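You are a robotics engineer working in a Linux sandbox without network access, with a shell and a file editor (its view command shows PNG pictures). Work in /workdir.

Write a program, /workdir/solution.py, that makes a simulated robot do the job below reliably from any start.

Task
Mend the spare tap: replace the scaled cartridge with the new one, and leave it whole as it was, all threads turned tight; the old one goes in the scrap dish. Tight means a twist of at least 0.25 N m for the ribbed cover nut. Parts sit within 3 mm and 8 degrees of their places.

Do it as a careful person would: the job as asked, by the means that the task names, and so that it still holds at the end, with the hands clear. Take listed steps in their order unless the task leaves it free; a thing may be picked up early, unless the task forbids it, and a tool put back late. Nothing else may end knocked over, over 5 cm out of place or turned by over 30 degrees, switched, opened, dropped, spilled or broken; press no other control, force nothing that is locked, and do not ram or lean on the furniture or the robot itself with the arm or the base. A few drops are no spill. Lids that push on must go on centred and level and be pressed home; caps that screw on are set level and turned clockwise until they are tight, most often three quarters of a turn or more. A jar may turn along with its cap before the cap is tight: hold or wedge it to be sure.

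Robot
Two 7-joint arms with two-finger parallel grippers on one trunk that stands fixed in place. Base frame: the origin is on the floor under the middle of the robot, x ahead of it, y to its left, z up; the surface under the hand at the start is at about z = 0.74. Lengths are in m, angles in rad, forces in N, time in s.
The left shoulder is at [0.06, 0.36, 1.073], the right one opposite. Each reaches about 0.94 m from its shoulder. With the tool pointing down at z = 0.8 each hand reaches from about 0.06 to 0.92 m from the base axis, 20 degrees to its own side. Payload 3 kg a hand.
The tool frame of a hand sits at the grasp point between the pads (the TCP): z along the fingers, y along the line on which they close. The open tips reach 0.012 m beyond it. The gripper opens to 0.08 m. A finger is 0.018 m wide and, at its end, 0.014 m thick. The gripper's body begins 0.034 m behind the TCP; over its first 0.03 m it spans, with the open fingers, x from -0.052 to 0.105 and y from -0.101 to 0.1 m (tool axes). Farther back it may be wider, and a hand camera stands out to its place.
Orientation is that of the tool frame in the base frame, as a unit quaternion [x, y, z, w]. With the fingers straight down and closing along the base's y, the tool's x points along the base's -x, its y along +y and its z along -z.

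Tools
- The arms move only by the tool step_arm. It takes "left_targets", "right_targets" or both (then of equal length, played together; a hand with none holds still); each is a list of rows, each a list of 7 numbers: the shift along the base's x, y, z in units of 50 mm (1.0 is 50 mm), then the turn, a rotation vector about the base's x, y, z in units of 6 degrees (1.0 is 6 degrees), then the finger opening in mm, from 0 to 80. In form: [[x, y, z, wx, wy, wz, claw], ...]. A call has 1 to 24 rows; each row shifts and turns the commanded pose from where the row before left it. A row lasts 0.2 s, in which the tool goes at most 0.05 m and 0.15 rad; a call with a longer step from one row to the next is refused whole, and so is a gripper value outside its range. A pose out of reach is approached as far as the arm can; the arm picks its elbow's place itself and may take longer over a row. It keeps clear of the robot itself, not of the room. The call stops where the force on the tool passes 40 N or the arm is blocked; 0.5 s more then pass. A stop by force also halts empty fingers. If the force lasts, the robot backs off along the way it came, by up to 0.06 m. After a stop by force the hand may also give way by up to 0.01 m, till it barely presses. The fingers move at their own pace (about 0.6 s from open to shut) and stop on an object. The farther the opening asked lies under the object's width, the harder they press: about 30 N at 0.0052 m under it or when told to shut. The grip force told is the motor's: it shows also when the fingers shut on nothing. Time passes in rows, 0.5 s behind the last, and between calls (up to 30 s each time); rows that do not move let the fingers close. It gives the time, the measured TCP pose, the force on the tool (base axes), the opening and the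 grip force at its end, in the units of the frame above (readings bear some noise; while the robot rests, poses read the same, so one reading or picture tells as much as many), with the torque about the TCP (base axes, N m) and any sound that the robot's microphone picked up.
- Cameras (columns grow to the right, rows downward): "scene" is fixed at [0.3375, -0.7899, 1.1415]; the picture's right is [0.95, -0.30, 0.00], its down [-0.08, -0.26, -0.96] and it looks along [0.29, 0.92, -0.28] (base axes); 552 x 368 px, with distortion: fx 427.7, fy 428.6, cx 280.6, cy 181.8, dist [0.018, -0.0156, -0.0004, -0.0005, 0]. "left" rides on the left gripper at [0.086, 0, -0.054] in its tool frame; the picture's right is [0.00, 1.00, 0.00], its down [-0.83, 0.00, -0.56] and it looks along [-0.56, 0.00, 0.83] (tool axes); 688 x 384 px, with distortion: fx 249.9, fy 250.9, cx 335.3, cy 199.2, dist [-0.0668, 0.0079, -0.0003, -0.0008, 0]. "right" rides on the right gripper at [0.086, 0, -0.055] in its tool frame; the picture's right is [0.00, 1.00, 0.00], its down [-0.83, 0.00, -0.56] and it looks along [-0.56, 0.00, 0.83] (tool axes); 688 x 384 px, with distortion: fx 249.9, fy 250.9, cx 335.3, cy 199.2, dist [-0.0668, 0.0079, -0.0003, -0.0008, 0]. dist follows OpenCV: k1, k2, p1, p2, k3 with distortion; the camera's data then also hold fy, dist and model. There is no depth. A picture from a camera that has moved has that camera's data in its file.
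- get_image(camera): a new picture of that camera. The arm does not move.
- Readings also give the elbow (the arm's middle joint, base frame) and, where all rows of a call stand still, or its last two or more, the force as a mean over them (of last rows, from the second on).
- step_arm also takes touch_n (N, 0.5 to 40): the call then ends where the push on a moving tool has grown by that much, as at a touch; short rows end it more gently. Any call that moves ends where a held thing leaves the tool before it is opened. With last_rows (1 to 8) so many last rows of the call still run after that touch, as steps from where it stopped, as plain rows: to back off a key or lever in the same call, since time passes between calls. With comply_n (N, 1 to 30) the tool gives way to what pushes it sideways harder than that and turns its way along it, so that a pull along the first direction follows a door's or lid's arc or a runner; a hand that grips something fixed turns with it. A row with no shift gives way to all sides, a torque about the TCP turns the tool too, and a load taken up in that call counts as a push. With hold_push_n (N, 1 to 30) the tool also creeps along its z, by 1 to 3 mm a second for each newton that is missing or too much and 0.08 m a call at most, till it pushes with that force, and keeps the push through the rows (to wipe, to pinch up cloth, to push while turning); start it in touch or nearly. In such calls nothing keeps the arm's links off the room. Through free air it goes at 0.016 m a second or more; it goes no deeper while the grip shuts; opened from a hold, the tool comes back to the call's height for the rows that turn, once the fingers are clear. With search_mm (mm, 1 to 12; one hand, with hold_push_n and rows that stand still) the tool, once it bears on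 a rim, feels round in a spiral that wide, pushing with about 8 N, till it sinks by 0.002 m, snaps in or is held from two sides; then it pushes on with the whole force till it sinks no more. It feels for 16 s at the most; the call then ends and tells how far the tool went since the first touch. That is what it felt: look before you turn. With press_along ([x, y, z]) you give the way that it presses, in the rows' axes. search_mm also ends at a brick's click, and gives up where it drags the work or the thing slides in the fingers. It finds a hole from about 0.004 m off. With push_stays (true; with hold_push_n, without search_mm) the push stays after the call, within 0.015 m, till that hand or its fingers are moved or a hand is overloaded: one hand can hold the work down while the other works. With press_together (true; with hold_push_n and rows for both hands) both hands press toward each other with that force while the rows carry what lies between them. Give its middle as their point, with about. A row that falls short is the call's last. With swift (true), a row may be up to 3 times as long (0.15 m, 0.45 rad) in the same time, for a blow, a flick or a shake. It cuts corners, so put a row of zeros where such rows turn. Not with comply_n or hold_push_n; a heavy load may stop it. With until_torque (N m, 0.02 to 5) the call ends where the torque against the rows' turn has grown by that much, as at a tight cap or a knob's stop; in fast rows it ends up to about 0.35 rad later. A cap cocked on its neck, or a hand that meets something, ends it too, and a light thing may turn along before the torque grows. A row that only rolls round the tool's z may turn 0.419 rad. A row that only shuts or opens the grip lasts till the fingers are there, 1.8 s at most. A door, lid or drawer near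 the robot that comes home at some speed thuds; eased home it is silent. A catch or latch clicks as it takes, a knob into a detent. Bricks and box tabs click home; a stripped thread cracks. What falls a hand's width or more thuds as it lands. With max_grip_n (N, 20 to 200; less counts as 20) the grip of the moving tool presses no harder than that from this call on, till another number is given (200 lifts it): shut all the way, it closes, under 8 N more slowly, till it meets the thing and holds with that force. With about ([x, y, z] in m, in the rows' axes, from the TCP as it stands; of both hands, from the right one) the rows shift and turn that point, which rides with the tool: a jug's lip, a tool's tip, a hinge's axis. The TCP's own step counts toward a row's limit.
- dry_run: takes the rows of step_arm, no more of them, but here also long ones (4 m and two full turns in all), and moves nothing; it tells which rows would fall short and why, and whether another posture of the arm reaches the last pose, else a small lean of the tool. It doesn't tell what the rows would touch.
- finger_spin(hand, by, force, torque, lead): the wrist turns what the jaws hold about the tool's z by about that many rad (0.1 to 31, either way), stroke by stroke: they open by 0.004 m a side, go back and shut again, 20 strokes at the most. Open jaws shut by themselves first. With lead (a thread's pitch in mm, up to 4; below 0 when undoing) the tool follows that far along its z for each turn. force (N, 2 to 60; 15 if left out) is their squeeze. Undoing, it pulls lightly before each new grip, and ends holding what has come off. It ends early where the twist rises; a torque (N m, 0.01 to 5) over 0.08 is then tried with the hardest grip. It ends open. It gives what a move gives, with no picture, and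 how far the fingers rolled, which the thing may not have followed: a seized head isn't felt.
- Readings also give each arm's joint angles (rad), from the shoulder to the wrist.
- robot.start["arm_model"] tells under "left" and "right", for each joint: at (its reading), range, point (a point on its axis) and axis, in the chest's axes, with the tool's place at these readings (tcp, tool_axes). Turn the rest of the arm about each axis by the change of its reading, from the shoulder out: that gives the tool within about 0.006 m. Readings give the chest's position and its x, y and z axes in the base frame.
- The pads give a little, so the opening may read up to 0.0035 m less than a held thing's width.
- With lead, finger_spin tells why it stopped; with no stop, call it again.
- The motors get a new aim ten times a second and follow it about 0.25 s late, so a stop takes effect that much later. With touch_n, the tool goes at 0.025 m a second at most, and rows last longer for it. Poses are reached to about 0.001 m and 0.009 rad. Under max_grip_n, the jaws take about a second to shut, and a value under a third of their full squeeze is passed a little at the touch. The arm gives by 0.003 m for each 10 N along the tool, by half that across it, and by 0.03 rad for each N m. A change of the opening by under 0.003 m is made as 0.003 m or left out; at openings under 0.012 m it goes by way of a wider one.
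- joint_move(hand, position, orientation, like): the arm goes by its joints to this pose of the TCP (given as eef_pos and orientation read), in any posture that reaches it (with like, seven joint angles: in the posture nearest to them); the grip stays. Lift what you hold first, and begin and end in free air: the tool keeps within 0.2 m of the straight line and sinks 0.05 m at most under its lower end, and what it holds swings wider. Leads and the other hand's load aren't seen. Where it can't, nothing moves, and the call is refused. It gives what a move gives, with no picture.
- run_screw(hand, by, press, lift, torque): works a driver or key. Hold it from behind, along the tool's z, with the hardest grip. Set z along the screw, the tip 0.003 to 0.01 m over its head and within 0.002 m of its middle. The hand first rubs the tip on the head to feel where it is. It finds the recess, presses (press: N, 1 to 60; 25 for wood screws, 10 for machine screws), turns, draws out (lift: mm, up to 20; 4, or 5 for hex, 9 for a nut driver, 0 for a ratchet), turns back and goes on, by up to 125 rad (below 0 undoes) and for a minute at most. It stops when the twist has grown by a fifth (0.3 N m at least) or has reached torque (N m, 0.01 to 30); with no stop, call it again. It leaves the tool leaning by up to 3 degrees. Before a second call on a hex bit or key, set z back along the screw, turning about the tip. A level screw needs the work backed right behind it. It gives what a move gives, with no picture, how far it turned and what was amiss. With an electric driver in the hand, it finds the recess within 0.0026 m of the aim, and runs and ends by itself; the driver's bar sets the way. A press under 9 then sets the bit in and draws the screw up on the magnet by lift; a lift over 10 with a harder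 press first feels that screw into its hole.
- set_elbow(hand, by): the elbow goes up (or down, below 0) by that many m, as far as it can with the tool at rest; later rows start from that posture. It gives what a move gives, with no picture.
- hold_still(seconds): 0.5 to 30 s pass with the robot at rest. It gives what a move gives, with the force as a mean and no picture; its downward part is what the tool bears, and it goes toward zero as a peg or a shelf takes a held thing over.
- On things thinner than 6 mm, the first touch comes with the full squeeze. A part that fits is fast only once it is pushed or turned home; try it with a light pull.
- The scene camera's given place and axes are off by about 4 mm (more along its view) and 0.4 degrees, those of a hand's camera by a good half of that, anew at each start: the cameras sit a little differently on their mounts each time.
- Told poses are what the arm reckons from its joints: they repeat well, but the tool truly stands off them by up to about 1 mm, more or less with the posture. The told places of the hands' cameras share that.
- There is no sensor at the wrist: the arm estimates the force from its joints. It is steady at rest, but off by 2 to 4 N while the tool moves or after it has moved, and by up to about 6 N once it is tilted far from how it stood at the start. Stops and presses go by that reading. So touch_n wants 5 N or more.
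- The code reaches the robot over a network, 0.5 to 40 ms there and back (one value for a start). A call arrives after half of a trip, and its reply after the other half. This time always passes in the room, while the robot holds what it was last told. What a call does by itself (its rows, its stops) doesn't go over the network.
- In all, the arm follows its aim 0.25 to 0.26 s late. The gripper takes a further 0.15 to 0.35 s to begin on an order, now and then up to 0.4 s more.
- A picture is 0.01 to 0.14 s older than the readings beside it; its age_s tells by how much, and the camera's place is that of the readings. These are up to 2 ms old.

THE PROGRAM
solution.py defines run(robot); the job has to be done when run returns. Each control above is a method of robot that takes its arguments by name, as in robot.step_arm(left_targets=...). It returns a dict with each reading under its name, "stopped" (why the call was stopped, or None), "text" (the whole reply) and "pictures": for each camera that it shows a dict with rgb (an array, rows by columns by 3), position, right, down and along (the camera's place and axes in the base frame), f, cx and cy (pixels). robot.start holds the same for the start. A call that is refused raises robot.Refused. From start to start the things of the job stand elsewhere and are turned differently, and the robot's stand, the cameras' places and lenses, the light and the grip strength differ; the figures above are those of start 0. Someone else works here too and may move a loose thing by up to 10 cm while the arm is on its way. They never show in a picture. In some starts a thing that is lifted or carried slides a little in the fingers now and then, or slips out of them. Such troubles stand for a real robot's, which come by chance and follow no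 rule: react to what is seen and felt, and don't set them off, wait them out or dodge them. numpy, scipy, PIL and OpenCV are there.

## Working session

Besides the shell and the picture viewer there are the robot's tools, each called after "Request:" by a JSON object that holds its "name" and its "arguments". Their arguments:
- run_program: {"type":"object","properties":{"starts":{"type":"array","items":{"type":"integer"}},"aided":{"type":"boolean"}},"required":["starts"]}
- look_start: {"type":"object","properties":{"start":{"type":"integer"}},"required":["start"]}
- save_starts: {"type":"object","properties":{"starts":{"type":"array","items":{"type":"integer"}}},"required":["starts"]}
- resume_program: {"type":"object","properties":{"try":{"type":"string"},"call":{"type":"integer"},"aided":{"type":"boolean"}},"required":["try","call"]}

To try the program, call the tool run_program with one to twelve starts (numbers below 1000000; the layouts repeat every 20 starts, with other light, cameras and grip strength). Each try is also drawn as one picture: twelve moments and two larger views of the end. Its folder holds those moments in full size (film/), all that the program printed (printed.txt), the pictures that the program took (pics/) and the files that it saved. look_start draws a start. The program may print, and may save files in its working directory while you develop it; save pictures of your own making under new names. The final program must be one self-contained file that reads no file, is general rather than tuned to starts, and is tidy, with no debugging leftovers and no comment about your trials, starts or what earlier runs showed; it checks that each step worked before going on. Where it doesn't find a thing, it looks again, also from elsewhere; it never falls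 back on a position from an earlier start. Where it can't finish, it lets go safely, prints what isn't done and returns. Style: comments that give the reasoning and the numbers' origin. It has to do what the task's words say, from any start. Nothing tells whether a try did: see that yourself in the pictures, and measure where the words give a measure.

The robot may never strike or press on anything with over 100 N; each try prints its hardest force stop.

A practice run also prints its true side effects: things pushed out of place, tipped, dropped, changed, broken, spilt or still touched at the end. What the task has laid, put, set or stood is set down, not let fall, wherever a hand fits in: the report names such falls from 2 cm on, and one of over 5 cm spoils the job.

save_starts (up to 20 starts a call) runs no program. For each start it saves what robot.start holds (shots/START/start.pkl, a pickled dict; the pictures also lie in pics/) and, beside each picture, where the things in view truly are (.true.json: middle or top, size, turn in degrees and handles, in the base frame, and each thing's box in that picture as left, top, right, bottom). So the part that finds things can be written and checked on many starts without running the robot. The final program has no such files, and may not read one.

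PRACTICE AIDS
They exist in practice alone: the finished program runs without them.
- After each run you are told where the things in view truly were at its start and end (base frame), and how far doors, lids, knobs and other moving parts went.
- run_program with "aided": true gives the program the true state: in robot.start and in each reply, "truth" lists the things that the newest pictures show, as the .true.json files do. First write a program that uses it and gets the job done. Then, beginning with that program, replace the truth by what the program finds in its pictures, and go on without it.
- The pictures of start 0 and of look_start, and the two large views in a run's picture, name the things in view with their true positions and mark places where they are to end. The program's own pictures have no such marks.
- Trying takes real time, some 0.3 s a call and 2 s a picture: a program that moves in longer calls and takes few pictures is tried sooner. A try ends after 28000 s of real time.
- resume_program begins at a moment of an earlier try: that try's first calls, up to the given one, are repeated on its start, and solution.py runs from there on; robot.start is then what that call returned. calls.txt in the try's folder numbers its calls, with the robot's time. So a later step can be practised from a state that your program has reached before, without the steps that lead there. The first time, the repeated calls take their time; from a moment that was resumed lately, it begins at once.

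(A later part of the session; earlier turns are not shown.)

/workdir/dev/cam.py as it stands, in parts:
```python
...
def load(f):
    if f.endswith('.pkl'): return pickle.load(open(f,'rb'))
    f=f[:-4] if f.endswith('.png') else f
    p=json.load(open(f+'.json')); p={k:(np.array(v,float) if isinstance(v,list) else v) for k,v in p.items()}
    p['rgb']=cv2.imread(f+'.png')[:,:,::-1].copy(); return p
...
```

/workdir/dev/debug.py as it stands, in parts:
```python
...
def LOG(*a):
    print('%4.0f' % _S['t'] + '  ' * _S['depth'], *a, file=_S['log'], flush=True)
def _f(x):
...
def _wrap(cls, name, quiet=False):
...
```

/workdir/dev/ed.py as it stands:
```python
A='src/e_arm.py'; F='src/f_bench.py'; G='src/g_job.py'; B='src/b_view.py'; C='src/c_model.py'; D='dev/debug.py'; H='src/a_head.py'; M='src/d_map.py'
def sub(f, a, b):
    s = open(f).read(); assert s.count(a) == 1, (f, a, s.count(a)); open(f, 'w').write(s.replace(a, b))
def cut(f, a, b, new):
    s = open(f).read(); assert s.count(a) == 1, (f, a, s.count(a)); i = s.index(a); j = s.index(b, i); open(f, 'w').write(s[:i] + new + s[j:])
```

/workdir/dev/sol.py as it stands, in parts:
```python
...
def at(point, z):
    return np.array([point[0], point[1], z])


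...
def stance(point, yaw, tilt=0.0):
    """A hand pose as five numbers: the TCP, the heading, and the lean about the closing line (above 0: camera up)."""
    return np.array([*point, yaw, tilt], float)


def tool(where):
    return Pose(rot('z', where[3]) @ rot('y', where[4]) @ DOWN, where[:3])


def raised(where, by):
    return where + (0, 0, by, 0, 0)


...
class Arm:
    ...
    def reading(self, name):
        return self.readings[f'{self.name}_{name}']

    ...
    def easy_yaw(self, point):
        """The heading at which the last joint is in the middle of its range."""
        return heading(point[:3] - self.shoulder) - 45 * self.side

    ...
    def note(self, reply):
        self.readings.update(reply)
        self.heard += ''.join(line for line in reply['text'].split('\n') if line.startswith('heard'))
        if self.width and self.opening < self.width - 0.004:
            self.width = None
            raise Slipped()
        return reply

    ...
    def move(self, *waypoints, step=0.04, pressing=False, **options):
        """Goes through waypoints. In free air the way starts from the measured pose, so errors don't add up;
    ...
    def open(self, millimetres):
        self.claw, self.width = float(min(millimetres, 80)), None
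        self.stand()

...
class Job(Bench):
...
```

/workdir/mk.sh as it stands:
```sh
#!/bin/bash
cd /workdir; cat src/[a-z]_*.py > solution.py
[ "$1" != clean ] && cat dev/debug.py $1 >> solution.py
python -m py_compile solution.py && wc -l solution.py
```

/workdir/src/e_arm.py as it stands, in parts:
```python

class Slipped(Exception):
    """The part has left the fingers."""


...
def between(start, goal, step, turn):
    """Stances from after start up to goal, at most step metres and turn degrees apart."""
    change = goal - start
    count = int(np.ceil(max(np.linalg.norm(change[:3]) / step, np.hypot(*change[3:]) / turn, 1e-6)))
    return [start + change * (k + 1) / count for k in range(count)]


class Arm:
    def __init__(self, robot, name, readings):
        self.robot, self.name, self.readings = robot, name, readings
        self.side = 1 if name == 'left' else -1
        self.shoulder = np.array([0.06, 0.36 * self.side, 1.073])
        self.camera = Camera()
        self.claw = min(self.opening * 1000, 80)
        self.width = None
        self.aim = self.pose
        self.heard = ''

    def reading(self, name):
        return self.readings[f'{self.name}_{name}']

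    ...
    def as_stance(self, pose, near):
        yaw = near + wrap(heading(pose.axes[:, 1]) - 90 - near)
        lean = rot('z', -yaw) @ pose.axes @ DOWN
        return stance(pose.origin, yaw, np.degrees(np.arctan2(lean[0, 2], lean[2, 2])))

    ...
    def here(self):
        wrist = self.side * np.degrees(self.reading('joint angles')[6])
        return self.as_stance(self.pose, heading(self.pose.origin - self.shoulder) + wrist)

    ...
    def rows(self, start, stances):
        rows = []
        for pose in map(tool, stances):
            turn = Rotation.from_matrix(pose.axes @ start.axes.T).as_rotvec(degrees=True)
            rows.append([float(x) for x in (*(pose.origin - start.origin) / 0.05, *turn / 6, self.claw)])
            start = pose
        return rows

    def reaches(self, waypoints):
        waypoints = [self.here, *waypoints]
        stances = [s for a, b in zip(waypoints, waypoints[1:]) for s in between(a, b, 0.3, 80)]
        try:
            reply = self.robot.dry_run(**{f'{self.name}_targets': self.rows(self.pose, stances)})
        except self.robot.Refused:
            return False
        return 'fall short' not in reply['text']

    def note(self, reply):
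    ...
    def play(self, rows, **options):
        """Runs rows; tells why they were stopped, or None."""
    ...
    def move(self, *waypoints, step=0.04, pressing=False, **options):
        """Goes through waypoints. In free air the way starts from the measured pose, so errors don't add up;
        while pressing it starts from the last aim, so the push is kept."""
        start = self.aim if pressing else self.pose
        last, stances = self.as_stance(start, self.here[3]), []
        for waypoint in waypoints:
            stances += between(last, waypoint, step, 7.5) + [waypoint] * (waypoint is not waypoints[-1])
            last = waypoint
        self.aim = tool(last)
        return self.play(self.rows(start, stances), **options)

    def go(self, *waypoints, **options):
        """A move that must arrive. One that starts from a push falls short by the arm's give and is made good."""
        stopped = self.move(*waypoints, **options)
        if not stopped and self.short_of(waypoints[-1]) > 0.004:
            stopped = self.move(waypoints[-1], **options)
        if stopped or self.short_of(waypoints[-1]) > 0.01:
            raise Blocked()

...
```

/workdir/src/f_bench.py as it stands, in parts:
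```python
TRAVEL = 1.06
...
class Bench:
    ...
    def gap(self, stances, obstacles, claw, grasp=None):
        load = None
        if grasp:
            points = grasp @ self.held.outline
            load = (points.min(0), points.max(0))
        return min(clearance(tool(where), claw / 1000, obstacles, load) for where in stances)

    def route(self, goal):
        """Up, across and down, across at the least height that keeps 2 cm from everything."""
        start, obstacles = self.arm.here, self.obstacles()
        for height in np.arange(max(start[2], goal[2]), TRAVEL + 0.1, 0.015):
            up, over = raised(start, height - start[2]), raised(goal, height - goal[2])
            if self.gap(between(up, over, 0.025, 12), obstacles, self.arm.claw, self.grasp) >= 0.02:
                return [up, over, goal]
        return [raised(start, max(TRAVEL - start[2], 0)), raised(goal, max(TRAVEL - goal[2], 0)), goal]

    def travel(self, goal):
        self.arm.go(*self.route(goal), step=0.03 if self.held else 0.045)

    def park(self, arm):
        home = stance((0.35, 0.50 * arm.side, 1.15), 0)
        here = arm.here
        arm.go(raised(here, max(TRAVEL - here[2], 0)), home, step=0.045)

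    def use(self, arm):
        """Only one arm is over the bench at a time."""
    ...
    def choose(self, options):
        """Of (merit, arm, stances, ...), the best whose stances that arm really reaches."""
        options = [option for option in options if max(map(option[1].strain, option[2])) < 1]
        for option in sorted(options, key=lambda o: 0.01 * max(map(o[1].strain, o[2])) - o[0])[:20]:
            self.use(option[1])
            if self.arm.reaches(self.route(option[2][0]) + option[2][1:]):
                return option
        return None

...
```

```bash
cd /workdir && cat src/c_model.py; cat dev/debug.py dev/fake.py dev/p.py; cat dev/S dev/K dev/L; ls; ls runs* 2>/dev/null | tail -20
```

```text
def lathe(profile, step):
    """Samples (point, normal, area, colour) of a turned shape; profile: (radius, height, colour up to here) in mm."""
    samples = []
    for (r0, z0, _), (r1, z1, colour) in zip(profile, profile[1:]):
        length = np.hypot(r1 - r0, z1 - z0)
        rings = max(1, round(length / step))
        for share in (np.arange(rings) + 0.5) / rings:
            r, z = r0 + share * (r1 - r0), z0 + share * (z1 - z0)
            count = max(6, round(2 * np.pi * r / step))
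            for angle in (np.arange(count) + share * rings / 2) * 360 / count:
                out = flat(angle)
                samples.append((r * out + z * UP, ((z1 - z0) * out - (r1 - r0) * UP) / length,
                                2 * np.pi * r / count * length / rings, colour))
    return samples


def brick(middle, size, colour, step, pitch=0.0):
    """Samples of a box (mm) whose x axis rises by pitch degrees."""
    samples, turn = [], rot('y', -pitch)
    for axis, sign in itertools.product(range(3), (-1, 1)):
        counts = [1 if k == axis else max(2, round(size[k] / step)) for k in range(3)]
        for cell in itertools.product(*map(range, counts)):
            point = ((np.array(cell) + 0.5) / counts - 0.5) * size
            point[axis] = sign * size[axis] / 2
            samples.append((middle + turn @ point, sign * turn[:, axis],
                            np.prod(size) / size[axis] / np.prod(counts), colour))
    return samples


class Pose:
    def __init__(self, axes, origin):
        self.axes, self.origin = np.array(axes, float), np.array(origin, float)

    def __matmul__(self, other):
        if isinstance(other, Pose):
            return Pose(self.axes @ other.axes, self @ other.origin)
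        return np.asarray(other) @ self.axes.T + self.origin

    def inverse(self):
        return Pose(self.axes.T, -self.origin @ self.axes)

    def shifted(self, shift):
        return Pose(self.axes, self.origin + shift)

    @property
    def lean(self):
        return float(np.degrees(np.arccos(np.clip(self.axes[2, 2], -1, 1))))

    @property
    def yaw(self):
        return heading(self.axes[:, 0])


class Model:
    def __init__(self, name, samples, middle, telling, rests, enough, cores=(), mouth=0, seat=0, hold=(0, 0), waist=(0, 0)):
        points, normals, areas, colours = zip(*[sample for sample in samples if sample[3]])
        self.name, self.telling, self.enough = name, telling, enough
        self.points, self.normals, self.areas = np.float32(points) / 1000, np.float32(normals), np.float32(areas)
        self.colours = np.array([COLOURS.index(c) for c in colours])
        self.middle, self.cores = np.array(middle) / 1000, np.reshape(cores, (-1, 3)) / 1000
        self.seat, self.hold, self.waist = seat / 1000, np.array(hold) / 1000, np.array(waist) / 1000
        self.mouth = mouth / 1000
        skin = outline(samples)
        self.outline = skin[::3]
        self.top = skin[np.hypot(skin[:, 0], skin[:, 1]) < 0.02, 2].max()
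        self.rests = [(turn, ((self.middle - skin) @ turn[2]).max(), headings) for turn, headings in rests]

    def match(self, views, axes, origins, every=1):
        """How well a stack of poses explains the views: per pose and sample, the evidence and its weight."""
        points, normals, colours = self.points[::every], self.normals[::every], self.colours[::every]
        axes, origins = np.float32(axes), np.float32(origins)
        world = points @ axes.transpose(0, 2, 1) + origins[:, None]
        up = axes[:, 2, :]
        mirror = colours == COLOURS.index('chrome')
        gained = weights = 0
        for view in views:
            eye = np.float32(view.place()[0])
            sight = np.einsum('pji,pj->pi', axes, eye - origins)[:, None] - points
            distance = np.sqrt(np.einsum('psi,psi->ps', sight, sight))
            sight /= distance[..., None]
            facing = np.einsum('psi,si->ps', sight, normals)
            weight = self.areas[::every] * every * np.maximum(facing, 0) * (distance.mean() / distance) ** 2
            if mirror.any():
                rise = 2 * facing * (up @ normals.T) - np.einsum('psi,pi->ps', sight, up)
                weight *= np.where(mirror, ramp(rise, -0.05, 0.25), 1)
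            for core in self.cores:
                weight *= ~passes_through(points, sight, *core)
            if self.mouth:
                hollow = (np.hypot(points[:, 0], points[:, 1]) < self.mouth + 1e-4) & (normals[:, 2] < 0.5)
                exits = points[:, :2] + sight[..., :2] * points[:, 2:] / np.maximum(-sight[..., 2:], 1e-3)
                weight *= ~hollow | (np.linalg.norm(exits, axis=2) < self.mouth)
            pixels, inside = view.project(world)
            pixels = np.where(inside[..., None], pixels, 1).astype(np.float32)
            weight *= inside * (cv2.remap(view.clear, pixels, None, cv2.INTER_NEAREST) > 0)
            pixels[..., 1] += colours * view.a.shape[0]
            layers = view.evidence.reshape(-1, view.a.shape[1])
            gained = gained + weight * cv2.remap(layers, pixels, None, cv2.INTER_LINEAR)
            weights = weights + weight
        return gained / len(views), weights / len(views)

    def fit(self, views, pose, spread, frame=np.eye(3), rounds=9, every=1, stiffness=0.0):
        """Cross-entropy search round pose; spread: three shifts (mm) and turns (degrees) along frame's axes."""
        random = np.random.default_rng(0)
        spread = np.array(spread, float)
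        mean, width = np.zeros(6), spread.copy()

        def poses(steps):
            axes = Rotation.from_rotvec(np.radians(steps[:, 3:]) @ frame.T).as_matrix() @ pose.axes
            return axes, pose @ self.middle + steps[:, :3] @ frame.T / 1000 - axes @ self.middle

        for _ in range(rounds):
            steps = mean + width * random.standard_normal((16 * np.count_nonzero(spread), 6))
            steps[0] = mean
            score = self.match(views, *poses(steps), every)[0].sum(1)
            score -= stiffness * ((steps / np.maximum(spread, 1e-9)) ** 2).sum(1)
            best = steps[np.argsort(-score)[:len(steps) // 6]]
            width = 0.3 * width + 0.7 * np.sqrt(best.var(0) + 0.5 * (best.mean(0) - mean) ** 2)
            mean = best.mean(0)
        axes, origins = poses(mean[None])
        return self.rate(views, Pose(axes[0], origins[0]))

    def rate(self, views, pose):
        """Notes on pose the area that it explains (mm2) and the share of each colour that agrees (-1 to 1)."""
        gained, weights = (x[0] for x in self.match(views, pose.axes[None], pose.origin[None]))
        pose.explains = float(gained.sum())
        pose.shares = {COLOURS[c]: round(float(gained[self.colours == c].sum() / weights[self.colours == c].sum()), 2)
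                       for c in np.unique(self.colours) if weights[self.colours == c].sum() > 10}
        if self is HANDLE and pose.lean < 45:
            dots = [pair for view in views for pair in dot_pairs(view, pose @ (0, 0, self.top), 0.012)]
            pose.explains *= 1.15 if any(strength > 0.2 for strength, _, _ in dots) else 0.9
        pose.agrees = float(np.mean(list(pose.shares.values()) or [-1]))
        return pose

    def resting(self, views, place, floor):
        """The best pose of the part at rest near place, for each way that it can lie; the likeliest first."""
        found = []
        for turn, height, headings in self.rests:
            shifts = level_grid(np.zeros(3), 0.012, 0.006).reshape(-1, 3)
            axes = np.repeat(rot('z', np.arange(headings) * 360 / headings) @ turn, len(shifts), 0)
            origins = at(place, floor + height) + np.tile(shifts, (headings, 1)) - axes @ self.middle
            best = self.match(views, axes, origins, 5)[0].sum(1).argmax()
            swing = 200 / headings if headings > 1 else 0
            found.append(self.fit(views, Pose(axes[best], origins[best]), (5, 5, 0, 0, 0, swing), rounds=6, every=3))
        return sorted(found, key=lambda pose: -pose.explains)

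    def tumbled(self, views, place, rests):
        """The best pose near place when the part may lean on something: any turn, any height. The search
        starts from the poses at rest and from the best of many at random."""
        random = np.random.default_rng(0)
        axes = Rotation.random(9000, random).as_matrix()
        origins = place + random.normal(0, 0.011, (len(axes), 3)) - axes @ self.middle
        best = np.argsort(-self.match(views, axes, origins, 11)[0].sum(1))[:4]
        found = [self.fit(views, pose, (5, 5, 7, 15, 15, 15), rounds=8, every=5)
                 for pose in rests + [Pose(axes[k], origins[k]) for k in best]]
        return self.fit(views, max(found, key=lambda pose: pose.explains), (2, 2, 3, 5, 5, 5), every=2)


def passes_through(points, sight, radius, low, high):
    """Whether rays from points along sight enter an upright cylinder round the z axis."""
    across = np.maximum(sight[..., 0] ** 2 + sight[..., 1] ** 2, 1e-9)
    nearest = -(points[:, 0] * sight[..., 0] + points[:, 1] * sight[..., 1]) / across
    half = np.sqrt(np.maximum(nearest ** 2 - (points[:, 0] ** 2 + points[:, 1] ** 2 - radius ** 2) / across, 0))
    climb = np.where(abs(sight[..., 2]) < 1e-6, 1e-6, sight[..., 2])
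    first, second = (low - points[:, 2]) / climb, (high - points[:, 2]) / climb
    enters = np.maximum(np.maximum(nearest - half, np.minimum(first, second)), 0)
    return np.minimum(nearest + half, np.maximum(first, second)) - enters > 0.0005


def cartridge_model(name, body, collar, middle, telling, enough):
    profile = [(0, 0, None), (17.5, 0, None), (17.5, 3, None), (17.5, 37, body), (16.5, 38, body), (12, 38, body),
               (12, 49, collar), (5, 49, collar)]
    return Model(name, lathe(profile, 2.2) + brick((0, 0, 59), (9, 9, 20), 'brass', 1.8), (0, 0, middle), telling,
                 [(np.eye(3), 1), (rot('y', 90), 12)], enough,
                 cores=[(17.4, 0, 37.5), (11.9, 37, 48.9), (4.4, 48, 68.9)], seat=84.5, hold=(63, 9), waist=(25, 35))


def dish_model():
    top = [((x, y, 22), UP, 12.25, 'red') for x in np.arange(-52.5, 53, 3.5) for y in np.arange(-40.25, 41, 3.5)
           if np.hypot(max(abs(x) - 43, 0), max(abs(y) - 30.5, 0)) < 11]
    box = brick((0, 0, 11), (108, 83, 22), None, 3)
    model = Model('scrap dish', top + box, (0, 0, 11), ['red'], [(np.eye(3), 18)], (0.35, 2500))
    model.outline = outline([sample for sample in box if sample[1][2] == 0])[::3]
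    return model


def outline(samples):
    return np.array([sample[0] for sample in samples]) / 1000


NEW = cartridge_model('new cartridge', 'blue', 'pale', 25, ['blue'], (0.28, 300))
OLD = cartridge_model('scaled cartridge', 'brown', 'beige', 45, ['beige', 'brass'], (0.22, 220))
DISH = dish_model()
NUT = Model('cover nut', lathe([(0, 26, None), (12.5, 26, 'hole'), (22, 26, 'dull'), (22, 4, 'chrome'), (22, 0, None), (25.5, 0, 'chrome'),
                                (25.5, 22, 'chrome'), (23, 29, 'chrome'), (12.5, 29, 'chrome'), (0, 29, 'hole')], 2.0),
            (0, 0, 14.5), ['dull'], [(np.eye(3), 1), (rot('y', 90), 12), (rot('y', 180), 1)], (0.3, 400),
            mouth=22, seat=97, hold=(25, 51), waist=(13, 51))
HANDLE = Model('handle', lathe([(0, 0, None), (22, 0, 'chrome'), (22, 29, 'chrome'), (20, 31, 'chrome'),
                                (10, 33.6, 'chrome'), (0, 34.4, 'chrome')], 2.5)
               + brick((60, 0, 35), (83, 21, 8), 'chrome', 2.5, 10), (15, 0, 24), ['dull'],
               [(turn, 60) for turn in (np.eye(3), rot('y', 25), rot('y', -6) @ rot('x', 180), rot('y', 6.5) @ rot('x', 90),
                                        rot('y', 6.5) @ rot('x', -90))],
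               (0.4, 800), seat=129, hold=(19, 44), waist=(8, 44))


def key_heading(views, origin):
    """Where the key points on the upright new cartridge. From above, the key (5 mm wide, or 15 degrees) makes the
    blue outline bulge by 3 mm just under the body's top; slanting views count for less."""
    headings, bulge = np.arange(0, 360, 3), 0
    rays = origin + 0.037 * UP + np.linspace(0.015, 0.023, 17)[:, None, None] * np.array([flat(h) for h in headings])
    for view in views:
        reach = view.sample(ramp(view.b - view.a, 0.4, 1.0), rays)[0].sum(0)
        sight = view.place()[0] - origin
        weight = (sight[2] / np.linalg.norm(sight)) ** 16
        bulge += weight * np.maximum(reach - np.maximum(np.roll(reach, 7), np.roll(reach, -7)), 0)
    return headings[ndimage.gaussian_filter1d(bulge, 1.5, mode='wrap').argmax()]


def likely_places(views, model, heights):
    """Points at these heights over the bench where the views agree on a patch of each of the part's telling colours."""
    step = 0.005
    grids = np.array([level_grid(np.array([0.5, 0.0, TABLE + height]), 0.5, step) for height in heights])
    values = np.zeros(grids.shape[:3])
    for value, grid in zip(values, grids):
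        layers = []
        for view in views:
            samples = [view.sample(np.maximum(view.shows(colour), 0), grid) for colour in model.telling]
            patches = np.min([cv2.GaussianBlur(shown, (0, 0), 0.012 / step) for shown, _ in samples], 0)
            layers.append(np.ma.masked_array(patches * len(samples) ** 2, ~samples[0][1]))
        layers = np.ma.array(layers)
        value[:] = (np.ma.median(layers, 0) + layers.min(0)).filled(0) / 2 * (layers.count(0) >= min(2, len(views)))
    peaks = np.argwhere((values == ndimage.maximum_filter(values, 7)) & (values > 0.08))
    return [grids[tuple(peak)] for peak in sorted(peaks, key=lambda peak: -values[tuple(peak)])]


# ---------------- development only ----------------
import pickle as _pk, traceback as _tb, time as _tm
np.set_printoptions(precision=4, suppress=True, linewidth=170)
_S = dict(n=0, truth={}, log=open('log.txt', 'w'), job=None, depth=0, t=0, calls=0)
def LOG(*a):
    print('%4.0f' % _S['t'] + '  ' * _S['depth'], *a, file=_S['log'], flush=True)
def _f(x):
    if isinstance(x, Pose):
        return 'P(%s y%.1f l%.1f%s)' % ((x.origin * 1000).round(1), x.yaw, x.lean, ' ag%.2f ex%.0f %s' % (x.agrees, x.explains, list(x.shares.values())) if hasattr(x, 'agrees') else '')
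    if isinstance(x, (Model, Arm)): return x.name
    if isinstance(x, View): return 'V%d' % x.n
    if isinstance(x, np.ndarray): return str(np.r_[x[:3] * 1000, x[3:]].round(1)) if x.shape in ((5,), (3,)) else 'arr%s' % (x.shape,)
    if isinstance(x, (list, tuple)): return '[' + ','.join(map(_f, x[:2])) + (',..' if len(x) > 2 else '') + ']'
    if isinstance(x, float): return '%.4g' % x
    return '' if callable(x) else str(x)
def _truth(name):
    key = {'cover nut': 'ribbed cover nut', 'handle': 'tap handle'}.get(name, name)
    t = _S['truth'].get(key)
    return 'T%s y%s t%s z%s @V%d' % (t.get('centre'), t.get('yaw'), t.get('tilt'), t.get('foot_top_z'), t['n']) if t else ''
def _wrap(cls, name, quiet=False):
    f = getattr(cls, name)
    def g(self, *a, **k):
        if not quiet: LOG(name + '(' + ', '.join(map(_f, a[:3])) + ')')
        _S['depth'] += 1
        try: r = f(self, *a, **k)
        except Exception as e:
            LOG('!!', name, repr(e)); raise
        finally: _S['depth'] -= 1
        m = next((x for x in a if isinstance(x, Model)), None) or getattr(self, 'held', None)
        extra = ''
        if cls is Arm:
            extra = '@%s F%s T%s op%.1f g%s' % (_f(self.here), self.reading('ft_force'), self.reading('torque')[2], self.opening * 1000, self.reading('grip_force'))
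        elif m and name in ('inspect', 'in_hand', 'find'):
            extra = _truth(m.name) + (' hand ' + _f(self.arm.here) + ' grasp ' + _f(self.grasp) if name == 'in_hand' else '')
        if r is not None or quiet: LOG((name + '(' + ', '.join(map(_f, a[:2])) + ')' if quiet else '') + ' ->', _f(r), extra)
        return r
    setattr(cls, name, g)
for _n in 'inspect survey pick set_down prepare take_off scrap_old seat_new screw_nut_on press_handle_on turn_over'.split(): _wrap(Job, _n)
for _n in 'feel plan_pick centre_on_nut candidates twist work_in'.split(): _wrap(Job, _n, True)
_fit = Model.fit
def fit(self, views, pose, spread, *a, **k):
    r = _fit(self, views, pose, spread, *a, **k)
    if self is HANDLE and spread == (0, 0, 0, 0, 0, 6): LOG('final handle', _f(r), _truth('handle'))
    return r
Model.fit = fit
for _n in ('lower', 'grip', 'turn'): _wrap(Arm, _n, True)
_note, _look = Arm.note, Arm.look
def note(self, reply):
    _S['t'] = reply.get('time_s', _S['t']); _S['calls'] += 1
    for line in reply['text'].split('\n'):
        if line.startswith(('heard', 'fingers rolled')): LOG('  <<', line)
    if reply['stopped'] and 'as was asked' not in reply['stopped']: LOG('  << stopped', reply['stopped'][:110], reply.get(self.name + '_eef_pos'))
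    t = reply.get('truth')
    for x in (t.get('things', []) if isinstance(t, dict) else t) or []:
        if 'centre' in x: _S['truth'][x['name']] = dict(x, n=_S['n'])
    return _note(self, reply)
def look(self):
    v = _look(self); v.n = _S['n']; _S['n'] += 1
    p = dict(v.picture); rgb = p.pop('rgb'); job = _S['job']
    cv2.imwrite('V%03d.png' % v.n, rgb[:, :, ::-1])
    pl = lambda q: (q.axes, q.origin) if q else None
    _pk.dump(dict(p=p, side=self.name, hand=pl(self.pose), opening=self.opening, mount=self.camera.mount, wood=self.camera.wood,
                  truth={k: t for k, t in _S['truth'].items() if t['n'] == v.n}, tap=pl(job.tap), grasp=pl(job.grasp), parts={m.name: pl(q) for m, q in job.parts.items()}, held=job.held and job.held.name, fallen=[m.name for m in job.fallen]), open('V%03d.pkl' % v.n, 'wb'))
    return v
Arm.note, Arm.look = note, look
_init = Job.__init__
def init(self, robot): _S['job'] = self; _init(self, robot)
Job.__init__ = init
_run = run
def run(robot):
    t0 = _tm.time()
    try: _run(robot)
    except Exception:
        LOG(_tb.format_exc()); print(_tb.format_exc()[-150:])
    job = _S['job']
    _pk.dump((job.fixed, job.cells), open('map.pkl', 'wb'))
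    LOG('END tap', _f(job.tap), job.main.name, 'mount', job.main.camera.mount, 'pics', _S['n'], 'real %.0f' % (_tm.time() - t0), 'cpu %.0f' % _tm.process_time())

# fake drops: PLAN = list of (model name, which carry of that model, share of the way)
_F = dict(count={}, plan=None)
_travel = Job.travel
def travel(self, goal):
    if _F['plan'] is None:
        rng = np.random.default_rng(int(abs(self.robot.start['pictures']['scene']['position'][0]) * 1e6) + SEED)
        _F['plan'] = {key: rng.uniform(0.15, 0.9) for key in PLAN}
    if self.held:
        n = _F['count'][self.held.name] = _F['count'].get(self.held.name, 0) + 1
        share = _F['plan'].get((self.held.name, n))
        if share:
            arm = self.arm; pts = [arm.here] + self.route(goal)
            st = [s for a, b in zip(pts, pts[1:]) for s in between(a, b, 0.03, 7.5)]
            rows = arm.rows(arm.pose, st); k = max(1, int(share * len(rows)))
            LOG('FAKE drop', self.held.name, 'at', _f(st[k - 1]))
            w = arm.width * 1000; arm.width = None
            if k > 2: arm.play(rows[:k - 2])
            rest = rows[max(k - 2, 0):k + 2]
            for r in rest: r[6] = min(w + 8, 80)
            arm.play(rest); arm.stand(); arm.stand()
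            raise Slipped()
    return _travel(self, goal)
Job.travel = travel
SEED = 0
PLAN = [('handle', 1), ('cover nut', 1)]
#!/bin/bash
# summary of the newest runs of these starts
for s in "$@"; do d=$(ls -d /workdir/runs/*_start$s | tail -1)
echo "== $s $(tail -1 $d/log.txt | awk '{print $1"s",$9}') $(tail -1 $d/printed.txt | cut -c1-100)"
grep -E '!!|<< stopped|thud|crack|FAKE|turn_over\(' $d/log.txt | grep -v -E 'torque grew|it sank|!! (take_off|seat|screw|press|scrap|fetch|turn_over)' | sed 's/the force on the tool passed its limit at/LIMIT/; s/(the readings are from after.* \[/[/; s/; the commanded.* \[/ [/; s/  */ /g' | cut -c1-120 | head -${N:-10}
echo "   $(grep -E 'twist\(|work_in|final handle|feel\(' $d/log.txt | sed -E 's/.*twist.*-> /tw /; s/.*work_in.*-> /wi /; s/.*feel\((.).*-> /\1 /; s/.*final handle.*\] (y[-0-9.]+) .*(ag[-0-9.]+).* (y[-0-9.]+) t.*/H \1 \2 \3/' | awk '{if($1=="tw"||$1=="H")printf "%s; ",$0; else printf "%s %.1f; ",$1,$2*1000}')"
done
#!/usr/bin/env python3
# K start from to [max lines]: condensed log
import sys,glob,re
r=sorted(glob.glob(f'/workdir/runs/*_start{sys.argv[1]}'))[-1]; a,b=float(sys.argv[2]),float(sys.argv[3]); out=[]
for l in open(r+'/log.txt'):
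    m=re.match(r'\s*(\d+)\s+(.*)',l)
    if not m or not a<=int(m.group(1))<=b: continue
    t,x=m.groups(); x=re.sub(r'\s+',' ',x); x=re.sub(r'(\d)\.\d*(?=[ \],)])',r'\1',x) if not re.search('feel|work_in|twist|^-> P|candid|grip',x) else x
    if x.startswith('-> P'):
        q=re.match(r'-> P\(\[(.*?)\] y(\S+) l(\S+) (ag\S+ ex\S+).*?\) ?(.*)',x); x='=[%s] y%.0f l%.0f %s %s'%(' '.join('%.0f'%float(v) for v in q.group(1).split()),float(q.group(2)),float(q.group(3)),q.group(4),re.sub(r'0\.(\d+)',lambda m:str(round(float(m.group(0))*1000)),q.group(5)).replace(',',''))
    elif x.startswith('plan_pick'): x='plan '+(re.search(r'-> (.*)',x).group(1)[:14])
    elif x.startswith('lower'): q=re.match(r'lower\(\[(.*?)\].*-> (\w+) @\[(.*?)\]',x); x='low [%s] %s z%s'%(q.group(1).strip(),q.group(2)[0],q.group(3).split()[2])
    elif x.startswith('grip'): q=re.search(r'-> (\w+).*(op\S+)',x); x='grip %s %s'%(q.group(1)[0],q.group(2))
    elif x.startswith('candid'):
        if '-> []' not in x: continue
        x='no candidates'
    elif x.startswith(('inspect','pick(','-> True','-> False','-> [V','turn(')): continue
    elif x.startswith('set_down'): x='set_down tilt'+x.split(',')[-2]
    x=x.replace('the force on the tool passed its limit at','LIMIT').replace('stopped stopped in','').replace('; the commanded pose is now the measured one','')
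    out.append(f'{t} {x[:130]}')
print(' | '.join(out[:int(sys.argv[4]) if len(sys.argv)>4 else 60]))
#!/bin/bash
# L start from to [width]
d=$(ls -d /workdir/runs/*_start$1 | tail -1)
awk -v a=$2 -v b=$3 '$1>=a && $1<=b' $d/log.txt | sed 's/the force on the tool passed its limit at/LIMIT/; s/(the readings are from after.* \[/[/; s/  */ /g' | grep -v -E '^ ?[0-9]+ (plan_pick|find\(|pick\(|-> True)' | cut -c1-${4:-190}
__pycache__
dev
mk.sh
pics
runs
shots
solution.py
src
src_v1
start0
v
023_start54
024_start52
025_start52
026_start52
027_start52
028_start52
029_start52
030_start60
030_start61
030_start62
030_start63
030_start65
030_start66
031_start67
031_start68
031_start69
031_start70
031_start71
031_start72
032_start71
```

```bash
cd /workdir && cat dev/x1.py; cat runs/032_start71/printed.txt | cut -c1-600 | head -60; dev/L 71 0 2000 | head -5; grep -n "" runs/031_start71/calls.txt | sed -n '1,5p' | cut -c1-300
```

```text
def run(robot):
    j = Job(robot); arm = j.arm = j.main = j.arms[1]; arm.claw = 0
    print([l for l in robot.start['text'].split('\n') if not l.startswith(('right', 'chest', 'left_ft', 'left_torque', 'left_grip'))])
    print(_f(arm.here), arm.strain(arm.here), [x['range'] for x in robot.start.get('arm_model', {}).get('left', {}).get('joints', [])])
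    for k in range(2):
        h = arm.here; r = arm.move(raised(h, 0.04)); print(r, _f(arm.here), arm.reading('joint angles'), [l for l in arm.readings['text'].split('\n') if not l.startswith(('right', 'chest', 'left', 'time'))])
['time_s: 792.9', 'left_eef_pos: [0.4443, 0.175, 0.8033]', 'left_orientation: [0.285, 0.957, -0.013, 0.052]', 'left_opening: 0.0546', 'left_joint angles: [-2.086, -0.644, 2.325, 2.213, -2.149, -0.569, 2.053]', 'left_elbow: [0.2279, 0.185, 1.292]', 'left hand out of reach, approached as far as the arm can: row 9 (row 9: joint 6, 7 at its end (1 is at the shoulder); short by 0.002 m and 0.105 rad)', "left joints allow a turn about the tool's z of: [6.283, 0.0]"]
[444.3 175.  803.3 -33.2  -6.1] 0.33487711975506107 []
None [443.5 176.4 811.4 -33.3  -6.1] [-2.063, -0.632, 2.297, 2.218, -2.164, -0.583, 2.065] []
None [442.2 176.9 820.7 -33.2  -6.7] [-2.046, -0.606, 2.276, 2.234, -2.171, -0.585, 2.063] []
1:1 3.5 s step_arm
2:2 6.2 s step_arm
3:3 8.0 s step_arm
4:4 10.9 s step_arm
5:5 10.9 s get_image
```

```bash
cd /workdir && python3 -c "
import pickle,numpy as np
np.set_printoptions(precision=3,suppress=True,linewidth=150)
s=pickle.load(open('shots/0/start.pkl','rb'))
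print(s.keys())
m=s['arm_model']
for side in ('left','right'):
    print(side, {k:v for k,v in m[side].items() if k!='joints'} if isinstance(m[side],dict) else '')
    for j in (m[side]['joints'] if isinstance(m[side],dict) and 'joints' in m[side] else []): print(j)
"
```

```text
dict_keys(['stopped', 'text', 'time_s', 'left_eef_pos', 'left_orientation', 'left_ft_force', 'left_torque', 'left_opening', 'left_grip_force', 'left_joint angles', 'left_elbow', 'right_eef_pos', 'right_orientation', 'right_ft_force', 'right_torque', 'right_opening', 'right_grip_force', 'right_joint angles', 'right_elbow', 'chest position', 'chest axes', 'pictures', 'arm_model'])
left {'at': [0.13299, 0.02391, 0.085, 1.95582, -0.00209, 1.16221, 0.21817], 'range': [[-2.86234, 2.86234], [-1.72788, 1.72788], [-2.86234, 2.86234], [0.10472, 3.03687], [-2.86234, 2.86234], [-0.57596, 3.12414], [-3.64774, 2.07694]], 'point': [[0.06, 0.36, 0.0], [0.06, 0.36, 0.0], [0.0675, 0.359, 0.3159], [0.148, 0.3412, 0.3139], [0.524, 0.2577, 0.237], [0.524, 0.2577, 0.237], [0.6099, 0.2386, 0.13]], 'axis': [[0.0, 0.0, -1.0], [0.1327, 0.9912, 0.0], [-0.0237, 0.0032, -0.9997], [0.2162, 0.9763, -0.002], [-0.8957, 0.1992, 0.3976], [0.2171, 0.9762, -0.0001], [0.0002, 0.0, 1.0]], 'slides': [False, False, False, False, False, False, False], 'tcp': [0.6099, 0.2386, 0.03], 'tool_axes': [[-1.0, 0.0007, 0.0002], [0.0007, 1.0, 0.0], [-0.0002, 0.0, -1.0]]}
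right {'at': [0.09355, -0.17383, 0.06004, 2.01586, 0.01065, 1.2994, 0.1494], 'range': [[-2.86234, 2.86234], [-1.72788, 1.72788], [-2.86234, 2.86234], [0.10472, 3.03687], [-2.86234, 2.86234], [-0.57596, 3.12414], [-3.64774, 2.07694]], 'point': [[0.06, -0.36, 0.0], [0.06, -0.36, 0.0], [0.0056, -0.3651, 0.3112], [0.0859, -0.3526, 0.3255], [0.4734, -0.2932, 0.302], [0.4734, -0.2932, 0.302], [0.5604, -0.2801, 0.1949]], 'axis': [[0.0, 0.0, 1.0], [-0.0934, 0.9956, 0.0], [-0.1722, -0.0161, 0.9849], [-0.1521, 0.9883, -0.0104], [0.9526, 0.1438, -0.2682], [-0.1493, 0.9888, -0.0001], [-0.0001, -0.0001, -1.0]], 'slides': [False, False, False, False, False, False, False], 'tcp': [0.5604, -0.2801, 0.0949], 'tool_axes': [[-1.0, -0.0005, 0.0001], [-0.0005, 1.0, -0.0001], [-0.0001, -0.0001, -1.0]]}
```

```bash
cd /workdir && tail -4 runs/032_start71/calls.txt; ls runs/032_start71 | head; cat > dev/x1.py <<'EOF'

def run(robot):
    j = Job(robot); arm = j.arm = j.main = j.arms[1]; arm.claw = 0
    h = arm.here
    goal = tool(stance(at(h, 1.06), arm.easy_yaw(h)))
    try:
        r = robot.joint_move(hand='left', position=[float(x) for x in goal.origin], orientation=[float(x) for x in Rotation.from_matrix(goal.axes).as_quat()], like=[0.133, 0.024, 0.086, 1.957, -0.002, 1.162, -0.785])
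        print(r['text'])
        arm.note(r)
        print(arm.move(raised(arm.here, -0.04)), _f(arm.here))
        print(robot.dry_run(left_targets=[[0,0,0,0,0,10,0],[20,0,0,0,0,0,0]])['text'])
        print(robot.dry_run(left_targets=[[0,0,0,0,0,10,0]]))
    except robot.Refused as e:
        print('refused', e)
EOF
./mk.sh dev/x1.py
```

```text
428 789.5 s dry_run
429 792.9 s step_arm
430 793.6 s step_arm
431 794.4 s step_arm
calls.txt
film
film.png
log.txt
printed.txt
solution.py
1445 solution.py
```

Request:
{"name": "resume_program", "arguments": {"try": "031_start71", "call": 429}}

```text
start 71: the program ran to its end; ended at 793 s after 1 calls; force stops 0; side effects: tap nut is still touched; picture: runs/033_start71/film.png
truly, at the start (base frame, m): new cartridge middle [0.661, 0.044, 0.774], turned -160.0 degrees; ribbed cover nut middle [0.618, 0.124, 0.852], turned -90.0 degrees; tap handle middle [0.579, 0.124, 0.892], turned -90.0 degrees; scrap dish top [0.519, 0.021, 0.744], turned 55.0 degrees; swan-neck spout middle [0.45, 0.486, 0.833], turned -90.0 degrees; filter housing middle [0.653, 0.419, 0.8], turned 90.0 degrees; filter housing middle [0.603, 0.509, 0.8], turned 90.0 degrees; inlet elbow middle [0.486, 0.536, 0.769], turned -90.0 degrees; filter housing middle [0.723, 0.509, 0.8], turned 90.0 degrees; fitting stand middle [0.478, 0.534, 0.752], turned -90.0 degrees; vent stopper middle [0.478, 0.584, 0.764], turned -90.0 degrees
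truly, at the end (base frame, m): new cartridge middle [0.617, 0.124, 0.859], turned -90.0 degrees; ribbed cover nut middle [0.446, 0.175, 0.799], turned -107.0 degrees; tap handle middle [0.541, 0.284, 0.763], turned -99.0 degrees; scaled cartridge middle [0.519, 0.021, 0.778], turned -6.0 degrees; scrap dish top [0.519, 0.021, 0.744], turned 55.0 degrees; scrap dish middle [0.519, 0.021, 0.751], turned -125.0 degrees; filter housing middle [0.653, 0.419, 0.8], turned 90.0 degrees; fitting stand middle [0.478, 0.534, 0.752], turned -90.0 degrees; filter housing middle [0.603, 0.509, 0.8], turned 90.0 degrees; leaflet middle [0.833, 0.221, 0.873], turned -86.0 degrees; filter housing middle [0.723, 0.509, 0.8], turned 90.0 degrees
refused it found no way there; nothing moved
```

```bash
cd /workdir && cat > dev/x1.py <<'EOF'

def run(robot):
    j = Job(robot); arm = j.arm = j.main = j.arms[1]; arm.claw = 0
    h = arm.here
    print(robot.dry_run(left_targets=[[0,0,4,0,0,0,0]])['text'][-400:])
    def jm(w, like):
        goal = tool(w)
        try:
            r = robot.joint_move(hand='left', position=[float(x) for x in goal.origin], orientation=[float(x) for x in Rotation.from_matrix(goal.axes).as_quat()], **like)
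            arm.note(r); print('ok', _f(arm.here), arm.reading('joint angles'), r['stopped'], r['time_s']); return True
        except robot.Refused as e:
            print('refused', e)
    L = dict(like=[0.133, 0.024, 0.086, 1.957, -0.002, 1.162, -0.785])
    L2 = dict(like=[-2.086, -0.644, 2.325, 2.213, 1.0, 0.569, -1.09])
    jm(raised(h, 0.25), L) or jm(raised(h, 0.25), L2) or jm(raised(h, 0.25), {}) or jm(raised(h, 0.1), {})
    print(arm.move(raised(arm.here, 0.04)), _f(arm.here), arm.reading('joint angles'))
EOF
./mk.sh dev/x1.py
```

```text
1447 solution.py
```

Request:
{"name": "resume_program", "arguments": {"try": "031_start71", "call": 429}}

```text
start 71: the program ran to its end; ended at 794 s after 6 calls; force stops 0; side effects: tap nut is still touched; picture: runs/034_start71/film.png
truly, at the start (base frame, m): new cartridge middle [0.661, 0.044, 0.774], turned -160.0 degrees; ribbed cover nut middle [0.618, 0.124, 0.852], turned -90.0 degrees; tap handle middle [0.579, 0.124, 0.892], turned -90.0 degrees; scrap dish top [0.519, 0.021, 0.744], turned 55.0 degrees; swan-neck spout middle [0.45, 0.486, 0.833], turned -90.0 degrees; filter housing middle [0.653, 0.419, 0.8], turned 90.0 degrees; filter housing middle [0.603, 0.509, 0.8], turned 90.0 degrees; inlet elbow middle [0.486, 0.536, 0.769], turned -90.0 degrees; filter housing middle [0.723, 0.509, 0.8], turned 90.0 degrees; fitting stand middle [0.478, 0.534, 0.752], turned -90.0 degrees; vent stopper middle [0.478, 0.584, 0.764], turned -90.0 degrees
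truly, at the end (base frame, m): new cartridge middle [0.617, 0.124, 0.859], turned -90.0 degrees; ribbed cover nut middle [0.445, 0.176, 0.807], turned -107.0 degrees; tap handle middle [0.541, 0.284, 0.763], turned -99.0 degrees; scaled cartridge middle [0.519, 0.021, 0.778], turned -6.0 degrees; scrap dish top [0.519, 0.021, 0.744], turned 55.0 degrees; scrap dish middle [0.519, 0.021, 0.751], turned -125.0 degrees; filter housing middle [0.653, 0.419, 0.8], turned 90.0 degrees; fitting stand middle [0.478, 0.534, 0.752], turned -90.0 degrees; filter housing middle [0.603, 0.509, 0.8], turned 90.0 degrees; leaflet middle [0.833, 0.221, 0.873], turned -86.0 degrees; filter housing middle [0.723, 0.509, 0.8], turned 90.0 degrees
left hand would fall short: row 1 (row 1: joint 6, 7 at its end (1 is at the shoulder); short by 0.191 m and 0.017 rad; another posture of the arm reaches the last pose)
refused it found no way there; nothing moved
refused it found no way there; nothing moved
refused it found no way there; nothing moved
refused it found no way there; nothing moved
None [443.5 176.4 811.4 -33.3  -6.1] [-2.063, -0.632, 2.297, 2.218, -2.164, -0.583, 2.065]
```

```bash
cd /workdir && cat > dev/x1.py <<'EOF'

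def run(robot):
    j = Job(robot); arm = j.arm = j.main = j.arms[1]; arm.claw = 0
    h = arm.here
    def jm(w, like):
        goal = tool(w)
        try:
            r = robot.joint_move(hand='left', position=[float(x) for x in goal.origin], orientation=[float(x) for x in Rotation.from_matrix(goal.axes).as_quat()], **like)
            arm.note(r); print('ok', _f(arm.here), arm.reading('joint angles'), r['stopped'], r['time_s']); return True
        except robot.Refused as e:
            print('refused', e)
    L = dict(like=[0.133, 0.024, 0.086, 1.957, -0.002, 1.162, -0.785])
    for w in (h + (0, 0, 0.02, 35, -24), h + (0, 0, 0.10, 35, -34), h + (0, 0, 0.2, 35, -44)):
        print(arm.move(w), _f(arm.here), arm.reading('joint angles'), 'out of reach' in arm.readings['text'])
    h = arm.here
    jm(stance(at(h, 1.1), arm.easy_yaw(h)), L) or jm(stance(at(h, 1.1), arm.easy_yaw(h)), {}) or jm(stance((0.45, 0.36, 1.15), 0), L)
    print(arm.move(raised(arm.here, 0.04)), _f(arm.here), arm.reading('joint angles'))
EOF
./mk.sh dev/x1.py
```

```text
1448 solution.py
```

Request:
{"name": "resume_program", "arguments": {"try": "031_start71", "call": 429}}

```text
start 71: the program ran to its end; ended at 802 s after 5 calls; force stops 0; side effects: tap nut is still touched; picture: runs/035_start71/film.png
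truly, at the start (base frame, m): new cartridge middle [0.661, 0.044, 0.774], turned -160.0 degrees; ribbed cover nut middle [0.618, 0.124, 0.852], turned -90.0 degrees; tap handle middle [0.579, 0.124, 0.892], turned -90.0 degrees; scrap dish top [0.519, 0.021, 0.744], turned 55.0 degrees; swan-neck spout middle [0.45, 0.486, 0.833], turned -90.0 degrees; filter housing middle [0.653, 0.419, 0.8], turned 90.0 degrees; filter housing middle [0.603, 0.509, 0.8], turned 90.0 degrees; inlet elbow middle [0.486, 0.536, 0.769], turned -90.0 degrees; filter housing middle [0.723, 0.509, 0.8], turned 90.0 degrees; fitting stand middle [0.478, 0.534, 0.752], turned -90.0 degrees; vent stopper middle [0.478, 0.584, 0.764], turned -90.0 degrees
truly, at the end (base frame, m): new cartridge middle [0.617, 0.124, 0.859], turned -90.0 degrees; ribbed cover nut middle [0.446, 0.174, 1.135], turned -145.0 degrees; tap handle middle [0.541, 0.284, 0.763], turned -99.0 degrees; scaled cartridge middle [0.519, 0.021, 0.778], turned -6.0 degrees; scrap dish top [0.519, 0.021, 0.744], turned 55.0 degrees; scrap dish middle [0.519, 0.021, 0.751], turned -125.0 degrees
None [443.9 175.4 822.5   1.8 -29.7] [-1.477, -0.658, 1.948, 2.782, -0.665, -0.442, 1.398] False
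None [444.5 174.6 903.6   2.  -40.4] [-1.033, -0.667, 1.541, 2.904, -0.569, -0.405, 1.337] False
None [ 444.4  175.  1002.8    2.   -49.7] [-0.545, -0.717, 1.025, 2.962, -0.602, -0.232, 1.276] False
ok [ 444.5  174.8 1099.7  -70.4   -0.1] [0.433, -0.387, 0.014, 2.402, 0.01, 1.129, -0.789] None 800.7
None [ 444.3  175.3 1139.8  -70.9    0.2] [0.431, -0.415, 0.017, 2.323, 0.002, 1.23, -0.791]
```

```bash
cd /workdir && cat dev/ed.py && cat > /tmp/e1.py <<'EOF'
exec(open('dev/ed.py').read())
E='src/e_arm.py'
sub(E, """        wrist = self.side * np.degrees(self.reading('joint angles')[6])
""", """        joints = self.reading('joint angles')
        wrist = self.side * np.degrees(joints[6] + joints[4] * np.cos(joints[5]))
""")
sub(E, """    def reaches(self, waypoints):
        waypoints = [self.here, *waypoints]
        stances = [s for a, b in zip(waypoints, waypoints[1:]) for s in between(a, b, 0.3, 80)]
        try:
            reply = self.robot.dry_run(**{f'{self.name}_targets': self.rows(self.pose, stances)})
        except self.robot.Refused:
            return False
        return 'fall short' not in reply['text']
""", """    def rehearse(self, waypoints):
        \"\"\"What a dry run says about this way.\"\"\"
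        stances = [s for a, b in legs(self.here, waypoints) for s in between(a, b, 0.3, 40)]
        try:
            return self.robot.dry_run(**{f'{self.name}_targets': self.rows(self.pose, stances)})['text']
        except self.robot.Refused:
            return 'fall short'

    def unwind(self):
        \"\"\"Rises clear of everything and goes by the joints into the posture that the arm began with.\"\"\"
        here = self.here
        self.move(stance(at(here, HIGH), *here[3:]))
        goal = tool(stance(at(here, HIGH), self.easy_yaw(here)))
        self.note(self.robot.joint_move(hand=self.name, position=goal.origin.tolist(), like=self.posture,
                                        orientation=Rotation.from_matrix(goal.axes).as_quat().tolist()))
""")
sub(E, """        self.heard = ''

    def reading""", """        self.heard = ''
        self.posture = list(self.reading('joint angles'))

    def reading""")
sub(E, """class Arm:
""", """def legs(start, waypoints):
    \"\"\"The straight pieces of a way, without those that lead nowhere.\"\"\"
    pairs = list(zip([start, *waypoints], waypoints))
    return [(a, b) for a, b in pairs if abs(b - a).max() > 1e-6] or pairs[-1:]


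class Arm:
""")
sub(E, """        last, stances = self.as_stance(start, self.here[3]), []
        for waypoint in waypoints:
            stances += between(last, waypoint, step, 7.5) + [waypoint] * (waypoint is not waypoints[-1])
            last = waypoint
        self.aim = tool(last)
        return self.play(self.rows(start, stances), **options)
""", """        stances = [s for a, b in legs(self.as_stance(start, self.here[3]), waypoints)
                   for s in between(a, b, step, 7.5) + [b]]
        self.aim = tool(waypoints[-1])
        return self.play(self.rows(start, stances[:-1]), **options)
""")
sub(E, """

class Slipped""", """
HIGH = 1.15


class Slipped""")
F='src/f_bench.py'
cut(F, "    def route(self, goal):", "    def park(self", '''    def route(self, goal):
        """Up, across and down, across at the least height that keeps 2 cm from everything. A hand that leans
        far comes upright for the crossing: leaning and turning at once can wind the wrist up against its stops."""
        start, obstacles = self.arm.here, self.obstacles()
        for height in np.arange(max(start[2], goal[2]), TRAVEL + 0.1, 0.015):
            up, over = (stance(at(end, height), *end[3:]) for end in (start, goal))
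            across = [up, *(stance(end[:3], end[3], end[4] * (abs(end[4]) < 26)) for end in (up, over)), over]
            stances = [s for a, b in legs(up, across) for s in between(a, b, 0.025, 12)]
            if height > TRAVEL + 0.05 or self.gap(stances, obstacles, self.arm.claw, self.grasp) >= 0.02:
                break
        return across + [goal]

    def travel(self, goal):
        if 'another posture' in self.arm.rehearse(self.route(goal)):
            self.arm.unwind()
        self.arm.go(*self.route(goal), step=0.03 if self.held else 0.045)

''')
sub(F, """            if self.arm.reaches(self.route(option[2][0]) + option[2][1:]):
                return option
""", """            there = self.route(option[2][0])
            if 'fall short' not in self.arm.rehearse(there + option[2][1:] + there[:1:-1]):
                return option
""")
sub(F, "stance((0.35, 0.50 * arm.side, 1.15), 0)", "stance((0.35, 0.50 * arm.side, HIGH), 0)")
EOF
python3 /tmp/e1.py; grep -n "def park" -B3 src/f_bench.py; grep -n "reaches" src/*.py dev/*.py
```

```text
A='src/e_arm.py'; F='src/f_bench.py'; G='src/g_job.py'; B='src/b_view.py'; C='src/c_model.py'; D='dev/debug.py'; H='src/a_head.py'; M='src/d_map.py'
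def sub(f, a, b):
    s = open(f).read(); assert s.count(a) == 1, (f, a, s.count(a)); open(f, 'w').write(s.replace(a, b))
def cut(f, a, b, new):
    s = open(f).read(); assert s.count(a) == 1, (f, a, s.count(a)); i = s.index(a); j = s.index(b, i); open(f, 'w').write(s[:i] + new + s[j:])
87-            self.arm.unwind()
88-        self.arm.go(*self.route(goal), step=0.03 if self.held else 0.045)
89-
90:    def park(self, arm):
src/f_bench.py:102:        """Of (merit, arm, stances, ...), the best whose stances that arm really reaches."""
dev/sol.py:615:    def reaches(self, waypoints):
dev/sol.py:792:        """Of (merit, arm, stances, ...), the best whose stances that arm really reaches."""
dev/sol.py:796:            if self.arm.reaches(self.route(option[2][0]) + option[2][1:]):
```

```bash
cd /workdir && cat > /tmp/e1.py <<'EOF'
exec(open('dev/ed.py').read())
sub(F, "for height in np.arange(max(start[2], goal[2]), TRAVEL + 0.1, 0.015):", "for height in itertools.count(max(start[2], goal[2]), 0.015):")
sub(D, "for _n in ('lower', 'grip', 'turn'): _wrap(Arm, _n, True)", "for _n in ('lower', 'grip', 'turn', 'unwind'): _wrap(Arm, _n, True)")
sub(D, "if line.startswith(('heard', 'fingers rolled')): LOG('  <<', line)", "if line.startswith(('heard', 'fingers rolled')): LOG('  <<', line)\n        if 'out of reach' in line: LOG('  !! reach', line[-110:])")
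EOF
python3 /tmp/e1.py; sed -i "s/|turn_over\\\\(/|turn_over\\\\(|unwind/" dev/S; grep -n unwind dev/S | cut -c1-100; ./mk.sh "dev/fake.py dev/p.py"; python3 -c "import solution"
```

```text
5:grep -E '!!|<< stopped|thud|crack|FAKE|turn_over\(|unwind' $d/log.txt | grep -v -E 'torque grew|it
1479 solution.py
```

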